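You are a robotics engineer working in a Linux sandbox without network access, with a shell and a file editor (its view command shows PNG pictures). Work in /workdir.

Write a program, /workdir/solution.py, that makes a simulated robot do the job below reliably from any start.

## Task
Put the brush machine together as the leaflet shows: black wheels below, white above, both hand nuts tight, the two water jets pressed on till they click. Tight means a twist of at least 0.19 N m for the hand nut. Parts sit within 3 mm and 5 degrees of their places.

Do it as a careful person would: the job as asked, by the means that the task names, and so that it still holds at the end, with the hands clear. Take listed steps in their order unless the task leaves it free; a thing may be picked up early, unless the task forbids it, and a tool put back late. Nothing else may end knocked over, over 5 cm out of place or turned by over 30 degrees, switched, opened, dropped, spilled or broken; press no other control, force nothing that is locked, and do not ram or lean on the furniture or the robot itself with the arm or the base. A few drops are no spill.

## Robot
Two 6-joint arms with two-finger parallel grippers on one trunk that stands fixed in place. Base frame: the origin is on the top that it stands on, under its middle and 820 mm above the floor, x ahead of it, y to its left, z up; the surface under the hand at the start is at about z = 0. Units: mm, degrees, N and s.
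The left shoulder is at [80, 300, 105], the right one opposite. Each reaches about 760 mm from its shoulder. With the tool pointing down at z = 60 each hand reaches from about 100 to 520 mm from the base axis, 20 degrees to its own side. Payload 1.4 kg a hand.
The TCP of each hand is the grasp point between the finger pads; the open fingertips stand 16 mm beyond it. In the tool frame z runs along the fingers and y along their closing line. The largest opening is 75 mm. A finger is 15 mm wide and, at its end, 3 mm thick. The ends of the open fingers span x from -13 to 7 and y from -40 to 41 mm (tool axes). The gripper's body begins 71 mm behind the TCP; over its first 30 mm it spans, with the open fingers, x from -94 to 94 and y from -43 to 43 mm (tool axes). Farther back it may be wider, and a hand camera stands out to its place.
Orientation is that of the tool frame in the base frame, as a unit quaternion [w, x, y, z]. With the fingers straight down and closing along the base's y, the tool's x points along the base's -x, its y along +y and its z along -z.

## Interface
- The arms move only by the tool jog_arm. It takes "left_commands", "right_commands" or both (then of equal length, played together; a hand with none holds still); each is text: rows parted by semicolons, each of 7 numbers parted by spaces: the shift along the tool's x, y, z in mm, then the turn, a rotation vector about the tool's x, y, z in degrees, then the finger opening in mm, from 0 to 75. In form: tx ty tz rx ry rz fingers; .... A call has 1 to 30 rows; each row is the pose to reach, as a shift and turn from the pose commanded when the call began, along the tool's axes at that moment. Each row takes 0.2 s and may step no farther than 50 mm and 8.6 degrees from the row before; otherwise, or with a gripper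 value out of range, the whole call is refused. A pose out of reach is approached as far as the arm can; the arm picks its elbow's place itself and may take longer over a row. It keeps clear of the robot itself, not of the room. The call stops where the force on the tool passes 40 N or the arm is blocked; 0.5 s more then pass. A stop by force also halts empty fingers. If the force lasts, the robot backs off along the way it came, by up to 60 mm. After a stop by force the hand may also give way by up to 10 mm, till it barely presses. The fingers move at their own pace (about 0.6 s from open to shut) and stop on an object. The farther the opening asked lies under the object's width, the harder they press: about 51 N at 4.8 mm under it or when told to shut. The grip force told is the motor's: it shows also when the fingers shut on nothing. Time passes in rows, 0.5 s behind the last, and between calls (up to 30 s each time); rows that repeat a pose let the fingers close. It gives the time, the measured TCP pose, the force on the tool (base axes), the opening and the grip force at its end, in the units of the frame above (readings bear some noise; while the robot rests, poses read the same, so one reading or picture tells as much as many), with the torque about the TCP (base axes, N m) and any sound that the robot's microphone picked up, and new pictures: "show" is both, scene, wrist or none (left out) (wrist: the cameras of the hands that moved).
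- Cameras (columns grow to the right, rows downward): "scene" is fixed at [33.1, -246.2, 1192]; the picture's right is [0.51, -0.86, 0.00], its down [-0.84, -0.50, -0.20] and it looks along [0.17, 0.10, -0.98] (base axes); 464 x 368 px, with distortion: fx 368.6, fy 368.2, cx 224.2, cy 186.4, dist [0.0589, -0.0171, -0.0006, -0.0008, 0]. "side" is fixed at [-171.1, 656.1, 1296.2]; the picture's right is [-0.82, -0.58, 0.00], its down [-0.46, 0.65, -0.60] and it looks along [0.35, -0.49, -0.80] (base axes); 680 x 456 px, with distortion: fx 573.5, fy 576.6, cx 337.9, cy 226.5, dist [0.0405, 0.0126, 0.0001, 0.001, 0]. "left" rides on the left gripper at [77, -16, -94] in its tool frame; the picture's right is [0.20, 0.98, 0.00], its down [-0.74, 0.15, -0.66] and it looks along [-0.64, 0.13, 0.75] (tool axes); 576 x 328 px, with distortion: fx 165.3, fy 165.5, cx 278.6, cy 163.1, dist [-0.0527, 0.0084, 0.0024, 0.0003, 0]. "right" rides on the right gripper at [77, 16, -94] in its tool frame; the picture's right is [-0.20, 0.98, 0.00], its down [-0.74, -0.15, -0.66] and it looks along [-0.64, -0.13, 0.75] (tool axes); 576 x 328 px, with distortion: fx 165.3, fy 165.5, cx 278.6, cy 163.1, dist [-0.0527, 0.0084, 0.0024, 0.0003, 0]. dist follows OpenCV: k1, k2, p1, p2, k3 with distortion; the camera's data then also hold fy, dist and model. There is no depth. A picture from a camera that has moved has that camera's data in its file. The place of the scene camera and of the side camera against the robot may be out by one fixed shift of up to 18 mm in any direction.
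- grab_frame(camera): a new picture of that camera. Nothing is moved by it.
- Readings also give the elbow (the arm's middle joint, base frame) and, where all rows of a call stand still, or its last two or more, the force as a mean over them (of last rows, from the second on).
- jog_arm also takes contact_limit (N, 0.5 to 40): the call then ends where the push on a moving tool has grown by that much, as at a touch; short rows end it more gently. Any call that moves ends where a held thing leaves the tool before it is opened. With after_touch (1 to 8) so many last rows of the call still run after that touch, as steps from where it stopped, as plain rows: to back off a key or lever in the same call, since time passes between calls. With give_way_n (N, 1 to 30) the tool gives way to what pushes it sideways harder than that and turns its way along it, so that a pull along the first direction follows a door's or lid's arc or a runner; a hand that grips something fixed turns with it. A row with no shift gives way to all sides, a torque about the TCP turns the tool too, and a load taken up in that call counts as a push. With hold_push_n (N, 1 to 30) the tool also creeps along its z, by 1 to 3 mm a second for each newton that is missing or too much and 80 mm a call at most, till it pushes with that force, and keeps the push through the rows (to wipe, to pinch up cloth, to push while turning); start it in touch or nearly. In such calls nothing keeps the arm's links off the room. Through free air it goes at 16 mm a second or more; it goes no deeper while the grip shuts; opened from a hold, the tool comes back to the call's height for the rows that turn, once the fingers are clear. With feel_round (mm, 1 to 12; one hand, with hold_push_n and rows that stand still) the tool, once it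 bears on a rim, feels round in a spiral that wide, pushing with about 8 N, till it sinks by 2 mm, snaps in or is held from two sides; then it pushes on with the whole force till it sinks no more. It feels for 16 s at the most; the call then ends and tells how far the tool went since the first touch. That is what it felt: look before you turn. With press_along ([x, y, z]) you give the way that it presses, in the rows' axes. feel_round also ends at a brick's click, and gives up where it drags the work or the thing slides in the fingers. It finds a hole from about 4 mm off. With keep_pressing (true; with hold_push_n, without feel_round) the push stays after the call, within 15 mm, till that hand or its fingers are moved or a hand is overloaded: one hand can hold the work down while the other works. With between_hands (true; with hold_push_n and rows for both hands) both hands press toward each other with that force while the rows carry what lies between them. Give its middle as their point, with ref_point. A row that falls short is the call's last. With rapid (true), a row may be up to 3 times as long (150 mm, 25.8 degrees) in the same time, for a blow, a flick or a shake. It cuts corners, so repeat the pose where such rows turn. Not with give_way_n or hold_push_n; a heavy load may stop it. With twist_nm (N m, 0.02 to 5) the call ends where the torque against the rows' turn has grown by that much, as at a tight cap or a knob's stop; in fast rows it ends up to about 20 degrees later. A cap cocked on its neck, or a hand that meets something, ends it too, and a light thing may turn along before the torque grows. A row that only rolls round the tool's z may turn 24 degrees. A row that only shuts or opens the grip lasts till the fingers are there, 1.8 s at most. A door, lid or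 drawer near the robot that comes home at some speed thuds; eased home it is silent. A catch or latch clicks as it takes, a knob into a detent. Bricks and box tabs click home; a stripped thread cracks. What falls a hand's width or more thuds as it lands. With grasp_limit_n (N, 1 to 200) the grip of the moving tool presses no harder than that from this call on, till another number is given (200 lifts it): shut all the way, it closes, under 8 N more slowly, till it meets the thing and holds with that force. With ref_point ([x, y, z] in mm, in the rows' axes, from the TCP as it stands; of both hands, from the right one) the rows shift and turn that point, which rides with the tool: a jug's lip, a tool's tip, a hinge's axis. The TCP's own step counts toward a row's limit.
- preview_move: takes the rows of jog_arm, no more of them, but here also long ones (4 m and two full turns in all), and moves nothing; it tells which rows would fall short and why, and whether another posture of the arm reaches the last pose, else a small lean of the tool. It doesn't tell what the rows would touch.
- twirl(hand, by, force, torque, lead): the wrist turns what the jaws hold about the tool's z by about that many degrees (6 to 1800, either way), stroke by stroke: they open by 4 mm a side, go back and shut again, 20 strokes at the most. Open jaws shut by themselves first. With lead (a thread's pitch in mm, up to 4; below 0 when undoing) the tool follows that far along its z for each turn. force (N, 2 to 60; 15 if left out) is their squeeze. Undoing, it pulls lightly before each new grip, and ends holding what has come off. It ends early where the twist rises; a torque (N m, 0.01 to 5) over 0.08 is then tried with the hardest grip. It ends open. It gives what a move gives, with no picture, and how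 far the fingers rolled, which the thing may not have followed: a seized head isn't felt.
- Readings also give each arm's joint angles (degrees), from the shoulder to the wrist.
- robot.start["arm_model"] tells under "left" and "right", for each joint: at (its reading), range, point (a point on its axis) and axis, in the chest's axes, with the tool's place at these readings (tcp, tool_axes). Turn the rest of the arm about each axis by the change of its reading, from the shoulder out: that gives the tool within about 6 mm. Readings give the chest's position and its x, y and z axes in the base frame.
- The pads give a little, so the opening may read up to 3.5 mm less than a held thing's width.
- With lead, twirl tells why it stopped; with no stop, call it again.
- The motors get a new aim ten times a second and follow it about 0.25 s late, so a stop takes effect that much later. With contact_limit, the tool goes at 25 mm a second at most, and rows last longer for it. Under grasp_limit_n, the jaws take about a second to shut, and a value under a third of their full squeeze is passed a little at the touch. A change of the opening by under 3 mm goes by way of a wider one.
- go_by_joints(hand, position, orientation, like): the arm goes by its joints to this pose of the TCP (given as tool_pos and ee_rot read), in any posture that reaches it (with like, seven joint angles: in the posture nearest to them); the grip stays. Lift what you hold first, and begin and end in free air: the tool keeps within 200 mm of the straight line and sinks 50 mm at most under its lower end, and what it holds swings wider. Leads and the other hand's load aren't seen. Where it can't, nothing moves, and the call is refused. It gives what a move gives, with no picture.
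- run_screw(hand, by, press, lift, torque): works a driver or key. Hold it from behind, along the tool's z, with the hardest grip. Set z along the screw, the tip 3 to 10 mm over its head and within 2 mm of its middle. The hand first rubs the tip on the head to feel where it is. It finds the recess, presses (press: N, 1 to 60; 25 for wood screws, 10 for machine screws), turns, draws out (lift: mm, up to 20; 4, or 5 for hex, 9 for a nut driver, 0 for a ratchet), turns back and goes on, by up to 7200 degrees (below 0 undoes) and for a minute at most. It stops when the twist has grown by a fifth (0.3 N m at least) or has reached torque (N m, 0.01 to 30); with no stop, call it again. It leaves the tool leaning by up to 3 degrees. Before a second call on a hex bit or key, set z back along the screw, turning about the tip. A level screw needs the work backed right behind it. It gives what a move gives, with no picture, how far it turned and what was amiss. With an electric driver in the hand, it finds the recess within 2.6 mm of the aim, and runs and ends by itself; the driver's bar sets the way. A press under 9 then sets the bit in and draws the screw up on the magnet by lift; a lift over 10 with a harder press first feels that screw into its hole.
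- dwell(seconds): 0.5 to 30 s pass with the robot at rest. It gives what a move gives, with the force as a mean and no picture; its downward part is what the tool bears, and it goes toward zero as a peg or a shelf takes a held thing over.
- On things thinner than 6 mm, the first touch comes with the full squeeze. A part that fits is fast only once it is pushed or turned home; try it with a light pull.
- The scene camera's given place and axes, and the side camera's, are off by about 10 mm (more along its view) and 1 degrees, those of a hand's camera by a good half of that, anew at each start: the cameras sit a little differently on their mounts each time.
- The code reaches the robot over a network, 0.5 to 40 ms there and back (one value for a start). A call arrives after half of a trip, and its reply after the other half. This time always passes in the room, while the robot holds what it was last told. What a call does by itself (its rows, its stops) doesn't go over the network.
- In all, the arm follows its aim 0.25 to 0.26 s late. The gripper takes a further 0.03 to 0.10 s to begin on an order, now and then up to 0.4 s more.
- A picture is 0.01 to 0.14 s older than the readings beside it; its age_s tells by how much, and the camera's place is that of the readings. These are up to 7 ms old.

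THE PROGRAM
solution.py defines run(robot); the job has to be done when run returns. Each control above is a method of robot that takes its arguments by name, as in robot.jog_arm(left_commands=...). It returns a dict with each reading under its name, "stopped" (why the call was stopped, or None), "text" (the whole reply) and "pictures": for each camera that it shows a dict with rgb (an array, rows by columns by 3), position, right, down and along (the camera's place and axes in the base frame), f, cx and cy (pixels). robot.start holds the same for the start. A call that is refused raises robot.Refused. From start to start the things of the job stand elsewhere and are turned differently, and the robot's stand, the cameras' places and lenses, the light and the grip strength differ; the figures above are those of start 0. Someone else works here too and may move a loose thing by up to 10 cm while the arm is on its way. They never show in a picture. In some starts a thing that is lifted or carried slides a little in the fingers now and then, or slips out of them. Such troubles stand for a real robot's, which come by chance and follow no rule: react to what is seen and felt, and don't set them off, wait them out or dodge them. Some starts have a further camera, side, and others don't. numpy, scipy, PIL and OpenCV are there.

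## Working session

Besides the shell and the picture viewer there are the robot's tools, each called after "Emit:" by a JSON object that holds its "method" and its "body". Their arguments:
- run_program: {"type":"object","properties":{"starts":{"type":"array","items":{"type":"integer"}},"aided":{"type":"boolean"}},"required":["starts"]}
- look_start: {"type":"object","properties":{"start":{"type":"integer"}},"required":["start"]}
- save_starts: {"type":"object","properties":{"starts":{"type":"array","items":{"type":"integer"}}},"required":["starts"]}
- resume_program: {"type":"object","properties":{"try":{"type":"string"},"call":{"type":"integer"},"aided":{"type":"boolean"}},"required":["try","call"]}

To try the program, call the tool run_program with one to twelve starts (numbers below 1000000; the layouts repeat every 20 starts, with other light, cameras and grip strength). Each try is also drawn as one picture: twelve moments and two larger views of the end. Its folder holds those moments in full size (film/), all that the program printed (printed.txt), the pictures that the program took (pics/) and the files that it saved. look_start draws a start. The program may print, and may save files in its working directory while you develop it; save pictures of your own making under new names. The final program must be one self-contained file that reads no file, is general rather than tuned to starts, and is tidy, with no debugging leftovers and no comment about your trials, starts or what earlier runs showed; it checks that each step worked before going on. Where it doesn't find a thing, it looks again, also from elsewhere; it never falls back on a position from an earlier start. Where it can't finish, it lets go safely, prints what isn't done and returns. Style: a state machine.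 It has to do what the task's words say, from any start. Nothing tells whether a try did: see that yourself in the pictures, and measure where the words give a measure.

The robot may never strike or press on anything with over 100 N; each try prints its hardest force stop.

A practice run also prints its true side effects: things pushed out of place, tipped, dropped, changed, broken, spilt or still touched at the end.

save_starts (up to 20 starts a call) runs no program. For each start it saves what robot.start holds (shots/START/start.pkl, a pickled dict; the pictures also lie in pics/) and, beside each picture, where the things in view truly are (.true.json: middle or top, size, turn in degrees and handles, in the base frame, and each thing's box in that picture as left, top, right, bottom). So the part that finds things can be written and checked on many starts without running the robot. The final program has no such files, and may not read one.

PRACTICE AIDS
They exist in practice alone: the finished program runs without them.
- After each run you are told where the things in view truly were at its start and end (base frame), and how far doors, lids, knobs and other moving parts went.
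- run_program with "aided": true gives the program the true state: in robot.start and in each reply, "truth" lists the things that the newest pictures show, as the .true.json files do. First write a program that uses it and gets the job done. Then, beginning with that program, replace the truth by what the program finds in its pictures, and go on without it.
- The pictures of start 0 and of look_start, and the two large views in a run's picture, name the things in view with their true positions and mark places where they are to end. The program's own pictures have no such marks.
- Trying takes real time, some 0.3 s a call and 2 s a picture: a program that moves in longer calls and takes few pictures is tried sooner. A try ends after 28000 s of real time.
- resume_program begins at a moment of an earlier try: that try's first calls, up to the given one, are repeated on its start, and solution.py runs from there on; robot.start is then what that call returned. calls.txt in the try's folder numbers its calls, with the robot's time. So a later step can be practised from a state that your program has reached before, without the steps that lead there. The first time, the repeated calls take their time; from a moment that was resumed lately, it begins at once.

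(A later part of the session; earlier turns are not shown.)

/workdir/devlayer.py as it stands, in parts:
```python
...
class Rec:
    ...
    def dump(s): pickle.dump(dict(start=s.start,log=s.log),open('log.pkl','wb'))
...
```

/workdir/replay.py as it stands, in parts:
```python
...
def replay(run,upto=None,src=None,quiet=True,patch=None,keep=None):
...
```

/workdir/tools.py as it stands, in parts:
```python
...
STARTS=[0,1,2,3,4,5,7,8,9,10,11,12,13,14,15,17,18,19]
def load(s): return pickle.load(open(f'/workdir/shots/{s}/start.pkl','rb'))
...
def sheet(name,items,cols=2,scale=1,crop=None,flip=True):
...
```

```bash
cd /workdir; grep -n "" runs/013_start11/calls.txt | sed -n '780,845p' | cut -c1-200 | awk '{printf "%s | ", $0} END {print ""}'; ls runs/013_start11/pics | sort -n | tail -70 | grep png | tr '\n' ' '; cat runs/013_start11/pics/945_left.json
```

```text
780:780 1664.5 s grab_frame | 781:781 1665.9 s jog_arm | 782:782 1671.5 s jog_arm | 783:783 1672.4 s jog_arm | 784:784 1673.5 s jog_arm | 785:785 1678.1 s jog_arm | 786:786 1678.1 s grab_frame | 787:787 1679.5 s jog_arm | 788:788 1685.0 s jog_arm | 789:789 1685.9 s jog_arm | 790:790 1687.0 s jog_arm | 791:791 1691.8 s jog_arm | 792:792 1691.8 s grab_frame | 793:793 1693.8 s jog_arm | 794:794 1699.3 s jog_arm | 795:795 1700.2 s jog_arm | 796:796 1701.3 s jog_arm | 797:797 1706.1 s jog_arm | 798:798 1706.1 s grab_frame | 799:799 1708.0 s jog_arm | 800:800 1714.0 s jog_arm | 801:801 1714.9 s jog_arm | 802:802 1716.0 s jog_arm | 803:803 1720.9 s jog_arm | 804:804 1720.9 s grab_frame | 805:805 1722.8 s jog_arm | 806:806 1728.0 s jog_arm | 807:807 1728.9 s jog_arm | 808:808 1730.0 s jog_arm | 809:809 1734.6 s jog_arm | 810:810 1734.6 s grab_frame | 811:811 1736.0 s jog_arm | 812:812 1742.6 s jog_arm | 813:813 1744.5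 s jog_arm | 814:814 1745.4 s jog_arm | 815:815 1746.5 s jog_arm | 816:816 1751.5 s jog_arm | 817:817 1751.5 s grab_frame | 818:818 1753.3 s jog_arm | 819:819 1760.3 s jog_arm | 820:820 1762.2 s jog_arm | 821:821 1763.2 s jog_arm | 822:822 1764.3 s jog_arm | 823:823 1769.1 s jog_arm | 824:824 1769.1 s grab_frame | 825:825 1770.5 s jog_arm | 826:826 1777.0 s jog_arm | 827:827 1779.0 s jog_arm | 828:828 1779.9 s jog_arm | 829:829 1781.0 s jog_arm | 830:830 1785.5 s jog_arm | 831:831 1785.5 s grab_frame | 832:832 1787.1 s jog_arm | 833:833 1789.7 s jog_arm | 834:834 1790.8 s jog_arm | 835:835 1792.0 s jog_arm | 836:836 1793.1 s jog_arm | 837:837 1794.0 s jog_arm | 838:838 1795.1 s jog_arm | 839:839 1796.8 s jog_arm | 840:840 1798.2 s jog_arm | 841:841 1798.2 s grab_frame | 842:842 1799.2 s go_by_joints | 843:843 1801.9 s jog_arm | 844:844 1802.6 s go_by_joints | 845:845 1805.2 s jog_arm | 
778_right.png 781_right.png 785_right.png 790_right.png 796_right.png 802_right.png 808_right.png 814_right.png 820_right.png 827_right.png 833_right.png 839_right.png 845_right.png 851_right.png 857_right.png 864_right.png 870_right.png 876_right.png 883_right.png 890_right.png 897_right.png 908_right.png 915_left.png 918_left.png 921_left.png 924_left.png 926_left.png 928_left.png 931_left.png 934_left.png 936_left.png 938_left.png 941_left.png 943_left.png 945_left.png {"position": [318.3, 421.4, 214.4], "right": [-0.6112, 0.7898, 0.0525], "down": [0.4939, 0.3287, 0.805], "along": [0.6185, 0.5179, -0.591], "f": 165.3, "cx": 278.6, "cy": 163.1, "fy": 165.5, "dist": [-0.0527, 0.0084, 0.0024, 0.0003, 0], "model": "radial", "age_s": 0.096}
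```

```bash
cd /workdir; cat tools.py | head -60; export OMP_NUM_THREADS=1; timeout 100 python3 -c "
from tools import sheet
import glob,cv2,json,numpy as np
it=[]
for r,ns in (('11',None),('15',None)):
    fs=sorted(glob.glob(f'runs/013_start{r}/pics/*_left.png'),key=lambda f:int(f.split('/')[-1].split('_')[0]))
    ns=[int(f.split('/')[-1].split('_')[0]) for f in fs]; print(r,ns)
    for f in fs[6:8]+[f for f,n in zip(fs,ns) if n>800][:4]:
        print(f,json.load(open(f[:-3]+'json'))['position'])
        it.append((r+' '+f.split('/')[-1],cv2.imread(f)[:,:,::-1].copy()))
sheet('v.png',it,3,1)
"
```

```text
import pickle, json, numpy as np, cv2, os, glob
STARTS=[0,1,2,3,4,5,7,8,9,10,11,12,13,14,15,17,18,19]
def load(s): return pickle.load(open(f'/workdir/shots/{s}/start.pkl','rb'))
def truth(s):
    out={}
    allt=[]
    for c in ['scene','side','left','right']:
        p=f'/workdir/shots/{s}/pics/000_{c}.true.json'
        if os.path.exists(p):
            for t in json.load(open(p))['things']:
                k=(t['name'],tuple(t['centre']))
                if k not in out: out[k]=t
    return list(out.values())
def save(name,rgb,scale=1):
    if scale!=1: rgb=cv2.resize(rgb,None,fx=scale,fy=scale,interpolation=cv2.INTER_CUBIC)
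    cv2.imwrite('/workdir/tmp/'+name,rgb[...,::-1])
def camK(c): return np.array([[c['f'],0,c['cx']],[0,c['fy'],c['cy']],[0,0,1.]])
def camR(c): return np.array([c['right'],c['down'],c['along']],float).T
def ray(c,uv):
    x=cv2.undistortPoints(np.array([[uv]],float),camK(c),np.array(c['dist'],float))[0,0]
    d=camR(c)@np.r_[x,1]; return np.array(c['position'],float),d/np.linalg.norm(d)
def tri(*obs):
    A=np.zeros((3,3));b=np.zeros(3)
    for c,uv in obs:
        o,d=ray(c,uv); M=np.eye(3)-np.outer(d,d); A+=M;b+=M@o
    return np.linalg.solve(A,b)
def onz(c,uv,z):
    o,d=ray(c,uv); return o+d*(z-o[2])/d[2]
def runlog(n):
    d=sorted(glob.glob(f'/workdir/runs/{n}*'))[0]
    return pickle.load(open(d+'/log.pkl','rb'))
def pics(L):
    return [(i,e['tag'],c,p) for i,e in enumerate(L['log']) if e.get('pictures') for c,p in e['pictures'].items()]
def sheet(name,items,cols=2,scale=1,crop=None,flip=True):
    ims=[]
    for t,im in items:
        if crop: im=im[crop[1]:crop[3],crop[0]:crop[2]]
        if flip: im=im[::-1,::-1]
        im=cv2.resize(np.ascontiguousarray(im),None,fx=scale,fy=scale,interpolation=cv2.INTER_CUBIC)
        cv2.putText(im,str(t),(3,14),0,.5,(255,0,255),1); ims.append(im)
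    h=max(i.shape[0] for i in ims); w=max(i.shape[1] for i in ims)
    ims=[np.pad(i,((0,h-i.shape[0]),(0,w-i.shape[1]),(0,0))) for i in ims]
    while len(ims)%cols: ims.append(ims[0]*0)
    save(name,np.vstack([np.hstack(ims[i:i+cols]) for i in range(0,len(ims),cols)]))
11 [0, 23, 25, 27, 30, 49, 51, 54, 57, 73, 77, 81, 85, 212, 215, 219, 224, 227, 231, 234, 238, 245, 251, 254, 260, 263, 265, 269, 272, 275, 282, 287, 290, 294, 298, 301, 304, 306, 313, 323, 327, 332, 335, 339, 342, 391, 394, 400, 404, 407, 410, 414, 420, 425, 429, 433, 436, 439, 442, 915, 918, 921, 924, 926, 928, 931, 934, 936, 938, 941, 943, 945]
runs/013_start11/pics/051_left.png [154.7, 71.9, 198.9]
runs/013_start11/pics/054_left.png [190.4, 281.1, 227.0]
runs/013_start11/pics/915_left.png [293.5, 419.7, 231.0]
runs/013_start11/pics/918_left.png [292.0, 414.6, 226.4]
runs/013_start11/pics/921_left.png [291.6, 415.5, 226.1]
runs/013_start11/pics/924_left.png [291.7, 414.5, 226.4]
15 [0, 23, 25, 27, 30, 49, 51, 54, 57, 73, 77, 84, 88, 203, 206, 210, 214, 218, 221, 224, 228, 230, 236, 242, 245, 249, 253, 256, 260, 266, 277, 281, 285, 289, 292, 295, 340, 343, 346, 350, 353, 355, 358, 364, 372, 376, 379, 382, 386, 389, 890, 893, 896, 899, 901, 903, 906, 909, 911, 913, 916, 918, 920, 923]
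runs/013_start15/pics/051_left.png [153.9, 68.1, 199.1]
runs/013_start15/pics/054_left.png [191.9, 282.7, 226.5]
runs/013_start15/pics/890_left.png [290.5, 422.4, 230.4]
runs/013_start15/pics/893_left.png [287.6, 420.9, 227.5]
runs/013_start15/pics/896_left.png [288.4, 417.0, 225.3]
runs/013_start15/pics/899_left.png [286.7, 420.7, 226.3]
```

View /workdir/tmp/v.png

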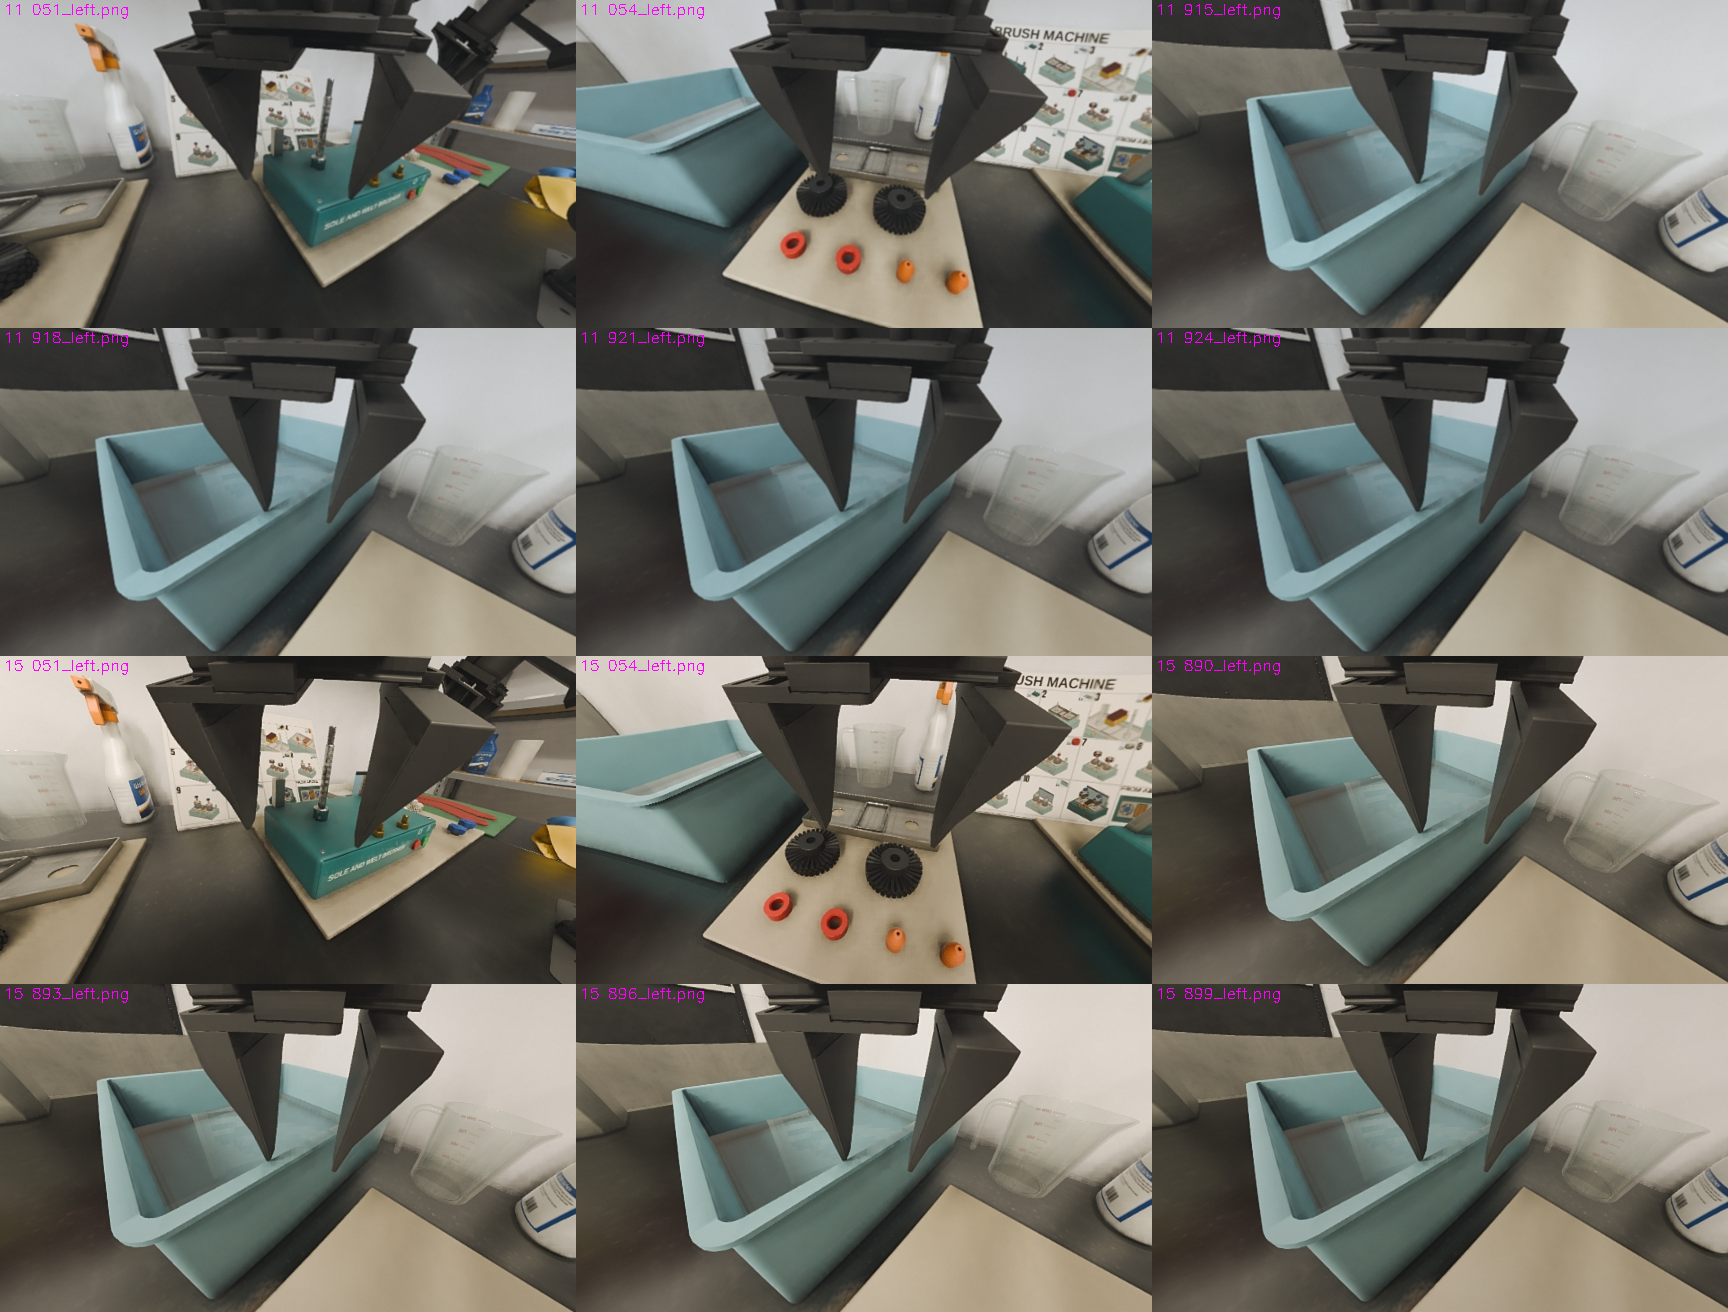

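```bash
cd /workdir; export OMP_NUM_THREADS=1; timeout 100 python3 -c "
from tools import *
it=[(s,load(s)['pictures']['scene']['rgb']) for s in STARTS]
sheet('v.png',it,5,0.85,flip=False)
print([s for s in STARTS if 'side' in load(s)['pictures']])
"; cat src/b_vision.py
```

```text
[0, 1, 2, 3, 4, 5, 7, 8, 9, 10, 11, 12, 13, 14, 15, 17, 18, 19]
# ---------------------------------------------------------------------------
# Seeing: shapes made of convex bodies, fitted to the edges in a picture
# ---------------------------------------------------------------------------

# What falls off across a body's outline, as weights on red, green and blue.
CONTRAST = {
    "teal": (-1.0, 0.5, 0.5),
    "red": (0.9, -0.9, 0.0),
    "yellow": (0.5, 0.3, -0.8),
    "orange": (0.5, -0.25, -0.75),
    "brass": (0.7, 0.0, -0.7),
    "blue": (-0.8, 0.0, 0.8),
    "dark": (-0.33, -0.34, -0.33),
    "light": (0.33, 0.34, 0.33),
    "any": (0.0, 0.0, 0.0),
}


class Body:
    """The hull of some points, grown by a rounding radius. With no contrast it shows no outline."""

    def __init__(self, points, contrast=None, weight=1.0, rounding=0.0, solid=True):
        self.points = np.array(points, float)
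        self.contrast, self.weight, self.rounding, self.solid = contrast, weight, rounding, solid
        self.centre = self.points.mean(0)
        self.radius = np.linalg.norm(self.points - self.centre, axis=1).max() + rounding

    @cached_property
    def planes(self):
        return np.unique(ConvexHull(self.points).equations.round(5), axis=0)

    def distance(self, points):
        """How far each point lies outside the body, at the least."""
        return (points @ self.planes[:, :3].T + self.planes[:, 3]).max(1) - self.rounding

    def filling(self, spacing):
        """The body's corners and a lattice of points inside it."""
        bounds = zip(self.points.min(0) - self.rounding, self.points.max(0) + self.rounding)
        lattice = grid(*(np.linspace(low, high, int((high - low) / spacing) + 2) for low, high in bounds))
        return np.vstack([self.points, lattice[self.distance(lattice) < 0.5]])

    def hides(self, eye, points, margin):
        """Which points lie behind the body, or within the margin of its shadow."""
        hidden = np.zeros(len(points), bool)
        if not self.solid:
            return hidden
        rays, offset = points - eye, self.centre - eye
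        along = np.clip(rays @ offset / (rays ** 2).sum(1), 0, 1)
        near = np.linalg.norm(rays * along[:, None] - offset, axis=1) < self.radius + margin
        if not near.any():
            return hidden
        rate = rays[near] @ self.planes[:, :3].T + 1e-9
        depth = self.planes[:, :3] @ eye + self.planes[:, 3] - self.rounding
        for grow in (-0.4 - self.rounding / 2, margin):
            cross = (grow - depth) / rate
            enter = np.where(rate < 0, cross, 0).max(1)
            leave = np.where(rate > 0, cross, np.inf).min(1)
            hidden[near] |= (enter < leave) & ((enter if grow < 0 else leave) < 1)
        return hidden


class View:
    """A picture and its lens. Points are given in the camera's own axes."""

    def __init__(self, picture):
        self.rgb = np.asarray(picture["rgb"], np.float32)
        self.size = np.array(self.rgb.shape[1::-1])
        self.focal = np.array([picture["f"], picture.get("fy", picture["f"])], float)
        self.centre = np.array([picture["cx"], picture["cy"]], float)
        self.dist = np.array(picture.get("dist", np.zeros(5)), float)
        self.widest = 2 * ((self.size / 2 / self.focal) ** 2).sum()
        self.stated = from_axes(picture["position"], [picture[axis] for axis in ("right", "down", "along")])
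        self.slopes = {}

    def pixels(self, points):
        flat = np.clip(points[..., :2] / np.maximum(points[..., 2:], 1e-3), -4, 4)
        x, y = flat[..., 0], flat[..., 1]
        k1, k2, p1, p2, k3 = self.dist
        square = x * x + y * y
        capped = np.minimum(square, self.widest)
        scale = 1 + capped * (k1 + capped * (k2 + capped * k3))
        bent = np.stack([x * scale + 2 * p1 * x * y + p2 * (square + 2 * x * x),
                         y * scale + 2 * p2 * x * y + p1 * (square + 2 * y * y)], -1)
        return bent * self.focal + self.centre

    def holds(self, pixels, border=3):
        return ((pixels >= border) & (pixels <= self.size - 1 - border)).all(-1)

    @staticmethod
    def read(image, pixels, how=cv2.INTER_LINEAR):
        where = pixels.astype(np.float32)
        return cv2.remap(image, where[..., 0], where[..., 1], how, borderMode=cv2.BORDER_REPLICATE)

    @cached_property
    def hues(self):
        """Each pixel's red over green, green over blue, and brightness, against the picture's white."""
        smooth = cv2.GaussianBlur(self.rgb, (0, 0), 1)
        grey = smooth.mean(2)
        colour = (smooth + 1) / smooth[grey >= np.percentile(grey, 88)].mean(0)
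        return np.dstack([-np.diff(colour, axis=2) / colour.sum(2, keepdims=True), colour.mean(2)])

    def tint(self, colour):
        """How like the colour (its hues and their tolerances) each pixel is, from 0 to 1."""
        hues, tolerances = colour
        return np.exp(-0.5 * (((self.hues - hues) / tolerances) ** 4).sum(2)).astype(np.float32)

    def uncovered(self, scene):
        """A mask of the pixels that none of the scene's (shape, pose) pairs covers."""
        mask = np.ones(self.rgb.shape[:2], np.uint8)
        for shape, placed in scene:
            for body in shape:
                corners = self.pixels(apply(placed, body.points)).astype(np.int32)
                cv2.fillConvexPoly(mask, cv2.convexHull(corners), 0)
        return cv2.erode(mask, np.ones((5, 5), np.uint8))

    def edge_strength(self, pixels, normals, contrast, blur):
        """How sharply the given contrast falls off along the normals, against the local brightness."""
        if blur not in self.slopes:
            smooth = cv2.GaussianBlur(self.rgb, (0, 0), blur)
            light = cv2.GaussianBlur(self.rgb.mean(2), (0, 0), 6)[..., None] + 50
            gain = np.float32(np.hypot(blur, 1.0) * 2.5 / 8) / light
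            self.slopes[blur] = [cv2.Sobel(smooth, -1, *axis) * gain for axis in ((1, 0), (0, 1))]
        how = cv2.INTER_CUBIC if blur <= 1 else cv2.INTER_LINEAR
        right, down = (self.read(slope, pixels, how) for slope in self.slopes[blur])
        across = right * normals[..., :1] + down * normals[..., 1:]
        along = down * normals[..., :1] - right * normals[..., 1:]
        signed = -(across * contrast).sum(-1) - 0.5 * np.abs((along * contrast).sum(-1))
        unsigned = (np.linalg.norm(across, axis=-1) - 0.5 * np.linalg.norm(along, axis=-1)) / 2
        return np.maximum(np.where(contrast.any(-1), signed, unsigned), 0)


Outline = namedtuple("Outline", "points outward contrast weight body")


def joined(outlines):
    return Outline(*(np.concatenate(column) for column in zip(*outlines)))


def body_outline(view, body, placed, spacing):
    """Evenly spaced points on the body's silhouette, and the way out from each, in its own axes."""
    seen = apply(placed, body.points)
    front = np.flatnonzero(seen[:, 2] > 15)
    if len(front) < 3:
        return np.zeros((0, 3)), np.zeros((0, 3))
    flat = seen[front, :2] / seen[front, 2:]
    rim = cv2.convexHull(flat.astype(np.float32), returnPoints=False)[:, 0]
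    start, end = front[rim], front[np.roll(rim, -1)]
    lengths = np.linalg.norm(view.pixels(seen[end]) - view.pixels(seen[start]), axis=1) + 1e-6
    count = max(int(lengths.sum() / spacing), 10)
    place = np.interp((np.arange(count) + 0.5) * lengths.sum() / count,
                      np.r_[0, np.cumsum(lengths)], np.arange(len(rim) + 1))
    start, end, part = start[place.astype(int)], end[place.astype(int)], place % 1
    part = part * seen[start, 2] / (part * seen[start, 2] + (1 - part) * seen[end, 2])
    side = body.points[end] - body.points[start]
    points = body.points[start] + part[:, None] * side
    outward = np.cross(side, points - inverse(placed)[:3, 3])
    outward /= np.linalg.norm(outward, axis=1, keepdims=True) + 1e-9
    outward *= np.sign(((points - body.centre) * outward).sum(1, keepdims=True))
    return points + body.rounding * outward, outward


def hidden_by(scene, points, margin=1.5):
    """Which points (camera axes) are hidden by any of the scene's (shape, pose) pairs."""
    hidden = np.zeros(len(points), bool)
    for shape, placed in scene:
        back = inverse(placed)
        local = apply(back, points)
        for body in shape:
            hidden |= body.hides(back[:3, 3], local, margin)
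    return hidden


def outline(view, shape, placed, scene=(), spacing=3.0, whole=False):
    """The visible edges of a shape; with whole, also those that fall outside the picture."""
    eye, found = inverse(placed)[:3, 3], []
    for number, body in enumerate(shape):
        if body.contrast:
            points, outward = body_outline(view, body, placed, spacing)
            free = np.ones(len(points), bool)
            for other in shape:
                if other is not body and other.contrast == body.contrast != "any" and body.solid:
                    free &= ~other.hides(eye, eye + 3 * (points + outward - eye), 0)
            ones = np.ones(free.sum())
            found.append((points[free], outward[free], np.outer(ones, CONTRAST[body.contrast]),
                          ones * body.weight, np.full(len(ones), number)))
    edges = joined(found)
    seen = apply(placed, edges.points)
    keep = (seen[:, 2] > 15) & (whole | view.holds(view.pixels(seen)))
    if keep.any():
        keep[keep] = ~hidden_by([(shape, placed), *scene], seen[keep])
    return Outline(*(column[keep] for column in edges))


def outlines(view, pairs, scene, spacing=3.0):
    """The outline of each (shape, pose) pair, as far as the others and the scene leave it in sight."""
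    return [outline(view, *pair, [*pairs[:n], *pairs[n + 1:], *scene], spacing) for n, pair in enumerate(pairs)]


def edge_pixels(view, edges, placed):
    """Pixels and outward normals of the edges, for one pose or a stack of poses."""
    axes, origin = np.swapaxes(placed[..., :3, :3], -1, -2), placed[..., None, :3, 3]
    seen = edges.points @ axes + origin
    pixels = view.pixels(seen)
    along = view.pixels(seen + 0.1 * np.cross(edges.outward @ axes, seen / np.maximum(seen[..., 2:], 1))) - pixels
    normals = np.stack([-along[..., 1], along[..., 0]], -1)
    return pixels, normals / (np.linalg.norm(normals, axis=-1, keepdims=True) + 1e-9)


def edge_slopes(view, edges, placed, normals):
    """How many pixels each edge point moves along its normal for a small step of its shape."""
    seen = apply(placed, edges.points)
    moved = view.pixels(seen + 0.01 * np.eye(3)[:, None]) - view.pixels(seen)
    slope = (moved * normals).sum(-1).T / 0.01
    return np.hstack([slope, np.radians(np.cross(seen - placed[:3, 3], slope))])


def likeness(strength):
    return strength / (strength + 0.08)


def agreement(edges, weight, hits):
    """The share of hits among the edges that fix the shape along its x, or along its y, whichever is less."""
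    overall = ((hits * weight).sum(-1) / (weight.sum(-1) + 1e-9))[..., None]
    facing = edges.outward[:, :2] ** 2
    return (((hits * weight) @ facing + 2 * overall) / (weight @ facing + 2)).min(-1)


def score_poses(view, edges, poses, blur, mask=None):
    """For each pose, how well the edges lie on the picture's own, from 0 to 1."""
    scores = []
    for chunk in np.array_split(poses, 1 + len(poses) // 200):
        pixels, normals = edge_pixels(view, edges, chunk)
        weight = edges.weight * view.holds(pixels)
        if mask is not None:
            weight = weight * view.read(mask, pixels, cv2.INTER_NEAREST)
        match = likeness(view.edge_strength(pixels, normals, edges.contrast, blur))
        total = agreement(edges, weight, match) * weight.sum(1) + (match * weight).sum(1)
        scores.append(total / (2 * weight.sum(1) + 0.3 * edges.weight.sum()))
    return np.concatenate(scores)


def best_step(view, edges, placed, covariance):
    """The step within the covariance that lays the edges best, searched along the ways that show most."""
    slopes = edge_slopes(view, edges, placed, edge_pixels(view, edges, placed)[1])
    root = np.linalg.cholesky(covariance)
    _, shows, ways = np.linalg.svd(slopes @ root / np.sqrt(len(slopes)), full_matrices=False)
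    pitch = max(1.5, np.prod(np.maximum(6 * shows[:3], 1.5)) ** (1 / 3) / 17)
    amounts = grid(*(span(3 * pixels, pitch) / pixels for pixels in shows[:3]))
    steps = amounts @ ways[:3] @ root.T
    scores = score_poses(view, edges, np.array([nudged(placed, step) for step in steps]), 2.5 if pitch > 2 else 1.5)
    return steps[(scores * (1 - 0.02 * (amounts ** 2).sum(1))).argmax()]


def match_edges(view, edges, placed, reach):
    """For each edge point: its normal, the way to the best edge near it, and that edge's likeness."""
    pixels, normals = edge_pixels(view, edges, placed)
    steps = np.arange(-np.ceil(4 * reach) - 2, np.ceil(4 * reach) + 3) / 2
    strength = view.edge_strength(pixels[:, None] + steps[:, None] * normals[:, None], normals[:, None],
                                  edges.contrast[:, None], 0.6 if reach < 2.5 else 1.0)
    before, middle, after = strength[:, :-2], strength[:, 1:-1], strength[:, 2:]
    peaks = likeness(middle) * ((middle >= before) & (middle > after))
    best = np.arange(len(pixels)), (peaks * np.exp(-0.5 * (steps[1:-1] / reach) ** 2)).argmax(1)
    bend = np.minimum(before[best] - 2 * middle[best] + after[best], -1e-9)
    way = steps[1:-1][best[1]] + 0.25 * np.clip((before[best] - after[best]) / bend, -1, 1)
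    return normals, way, peaks[best]


Fit = namedtuple("Fit", "steps covariance support counts")


def fit(view, pairs, covariance, scene=(), reaches=(4, 3, 2, 1.5, 1, 1)):
    """Find a step for each (shape, pose) pair, within their joint covariance, that suits the picture.

    Each outline may also seem a fraction of a pixel too fat or thin. Its support tells which share
    of it has an edge under it in the end, its count how much of it is in sight.
    """
    number, size = len(pairs), len(covariance)
    prior = block_diag(np.linalg.inv(covariance), np.eye(number) / 0.3 ** 2)
    values, information = np.zeros(size + number), prior
    support, counts = np.zeros(number), np.zeros(number)
    for turn, reach in enumerate(reaches):
        moved = [(shape, nudged(placed, values[6 * n:6 * n + 6])) for n, (shape, placed) in enumerate(pairs)]
        if turn % 2 == 0:
            in_sight = outlines(view, moved, scene)
        rows = []
        for n, edges in enumerate(in_sight):
            counts[n] = edges.weight.sum()
            if counts[n]:
                normals, way, match = match_edges(view, edges, moved[n][1], reach)
                slope = np.zeros((len(way), len(values)))
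                slope[:, 6 * n:6 * n + 6] = edge_slopes(view, edges, moved[n][1], normals)
                slope[:, size + n] = 1
                miss = way - values[size + n]
                support[n] = agreement(edges, edges.weight, np.minimum(match / 0.4, 1) * (np.abs(miss) < 1.2))
                rows.append((slope, miss, edges.weight * match))
        if not rows:
            break
        slope, miss, weight = (np.concatenate(column) for column in zip(*rows))
        step = np.zeros(len(values))
        for _ in range(5):
            trust = weight / (1 + ((miss - slope @ step) / (0.7 * reach)) ** 2) ** 2 / (1.5 * reach)
            information = prior + slope.T @ (slope * trust[:, None])
            step = np.linalg.solve(information, slope.T @ (trust * miss) - prior @ values)
        values = values + step
    return Fit(values[:size], np.linalg.inv(information)[:size, :size], support, counts)


def refit(view, shape, placed, covariance, scene):
    """Search for one shape within the whole covariance, then fit it. Gives the sum of both steps, and the fit."""
    edges = outline(view, shape, placed, scene, 4)
    step = best_step(view, edges, placed, covariance) if len(edges.points) >= 10 else np.zeros(6)
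    result = fit(view, [(shape, nudged(placed, step))], covariance, scene)
    return step + result.steps, result


def candidates(view, camera, kind, spots, mask):
    """Upright poses on the given spots at which the picture shows the kind's colour and outline, best first."""
    back, tint = inverse(camera), view.tint(kind.colour)
    yaw_step = np.clip(600 / kind.reach, 4, 20)
    yaws = span(kind.symmetry / 2, yaw_step) if kind.symmetry else [0]
    tinted = []
    for yaw in yaws:
        probes = apply(upright(yaw=yaw), np.vstack([kind.probes, kind.surroundings]))
        pixels = view.pixels(apply(back, spots[:, None] + probes))
        shown = view.holds(pixels) * view.read(mask, pixels, cv2.INTER_NEAREST)
        inside, outside = np.split(view.read(tint, pixels) * shown, [len(kind.probes)], 1)
        inside = inside.sum(1) / np.maximum(shown[:, :len(kind.probes)].sum(1), 0.7 * len(kind.probes))
        tinted.append(np.c_[spots, np.full(len(spots), yaw), inside, inside - 0.5 * outside.mean(1)][inside > 0.4])
    tinted = np.vstack(tinted)
    tinted = tinted[np.argsort(-tinted[:, 5])[:3000]]
    tiles, tile_of = np.unique(np.c_[tinted[:, :2] // 70, tinted[:, 3] // 25], axis=0, return_inverse=True)
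    scores = np.zeros(len(tinted))
    for tile in range(len(tiles)):
        members = np.flatnonzero(tile_of.ravel() == tile)
        poses = np.array([back @ upright(row[:3], row[3]) for row in tinted[members]])
        edges = outline(view, kind.shape, poses[0], spacing=2 + kind.reach / 25, whole=True)
        if len(edges.points):
            scores[members] = score_poses(view, edges, poses, 1.5, mask) * np.sqrt(tinted[members, 4])
    while len(scores) and scores.max() > 0.12:
        best = tinted[scores.argmax()]
        yield upright(best[:3], best[3])
        scores[np.linalg.norm(tinted[:, :2] - best[:2], axis=1) < 15] = 0
```

View /workdir/tmp/v.png

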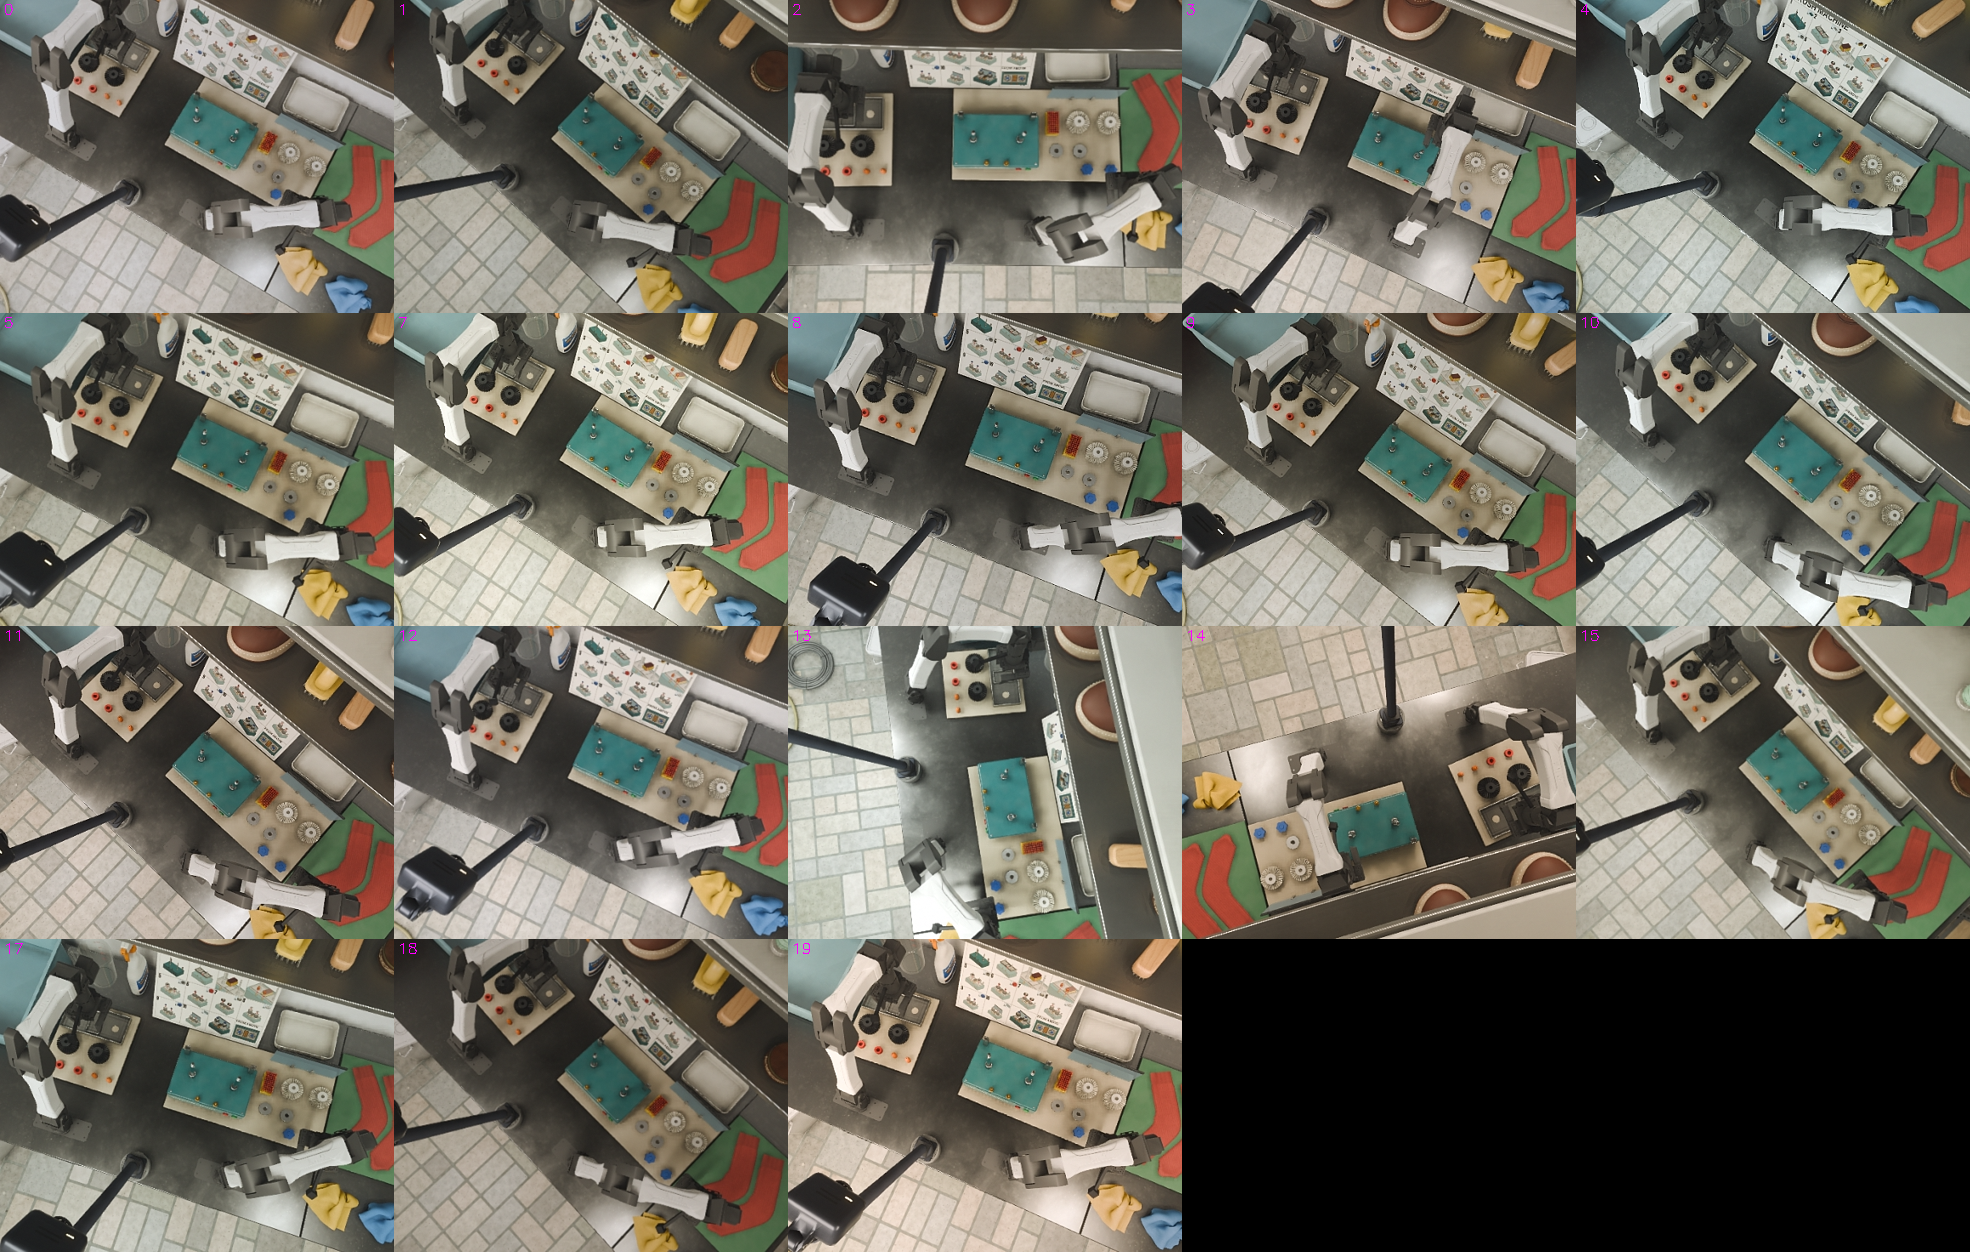

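```bash
cd /workdir; export OMP_NUM_THREADS=1; cat > tub.py <<'E'
from replay import *
import pickle
out={}
for run in ('012_start82','012_start65','012_start74','012_start69'):
    G=replay(run,64)
    L=G['looks']; ns=sorted(L); print(run,ns)
    ns=[n for n in ns if L[n]['camera'][1,3]>200]
    print([(n,L[n]['camera'][:3,3].round()) for n in ns])
    out[run]=[(n,L[n]['view'].rgb.astype(np.uint8),L[n]['camera'],L[n]['view'].focal,L[n]['view'].centre,L[n]['view'].dist) for n in ns]
pickle.dump(out,open('tmp/tub.pkl','wb'))
sheet('v.png',[(r+' %d'%v[0],v[1]) for r in out for v in out[r][-2:]],2,1.5,flip=False)
E
timeout 500 python3 tub.py
```

```text
012_start82 [28, 31, 34, 37, 42, 44, 46, 48, 50, 53, 55, 57, 59, 62, 64]
[(37, array([151., 316., 305.])), (57, array([182., 289., 229.])), (59, array([301., 287., 232.]))]
012_start65 [28, 31, 34, 36, 38, 40, 42, 45, 47, 49, 51, 54, 56, 58, 63]
[(49, array([190., 284., 230.])), (51, array([311., 282., 231.])), (63, array([364., 306., 138.]))]
012_start74 [28, 30, 32, 34, 36, 39, 41, 43, 45, 48, 50, 52, 56, 59, 64]
[(43, array([186., 285., 229.])), (45, array([306., 282., 230.])), (56, array([346., 313., 134.])), (59, array([347., 312., 108.])), (64, array([347., 313., 106.]))]
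012_start69 [28, 30, 32, 34, 36, 39, 41, 43, 45, 48, 50, 52, 57, 60, 64]
[(43, array([187., 285., 224.])), (45, array([306., 283., 225.])), (57, array([341., 321., 133.])), (60, array([341., 321., 106.])), (64, array([340., 320., 104.]))]
```

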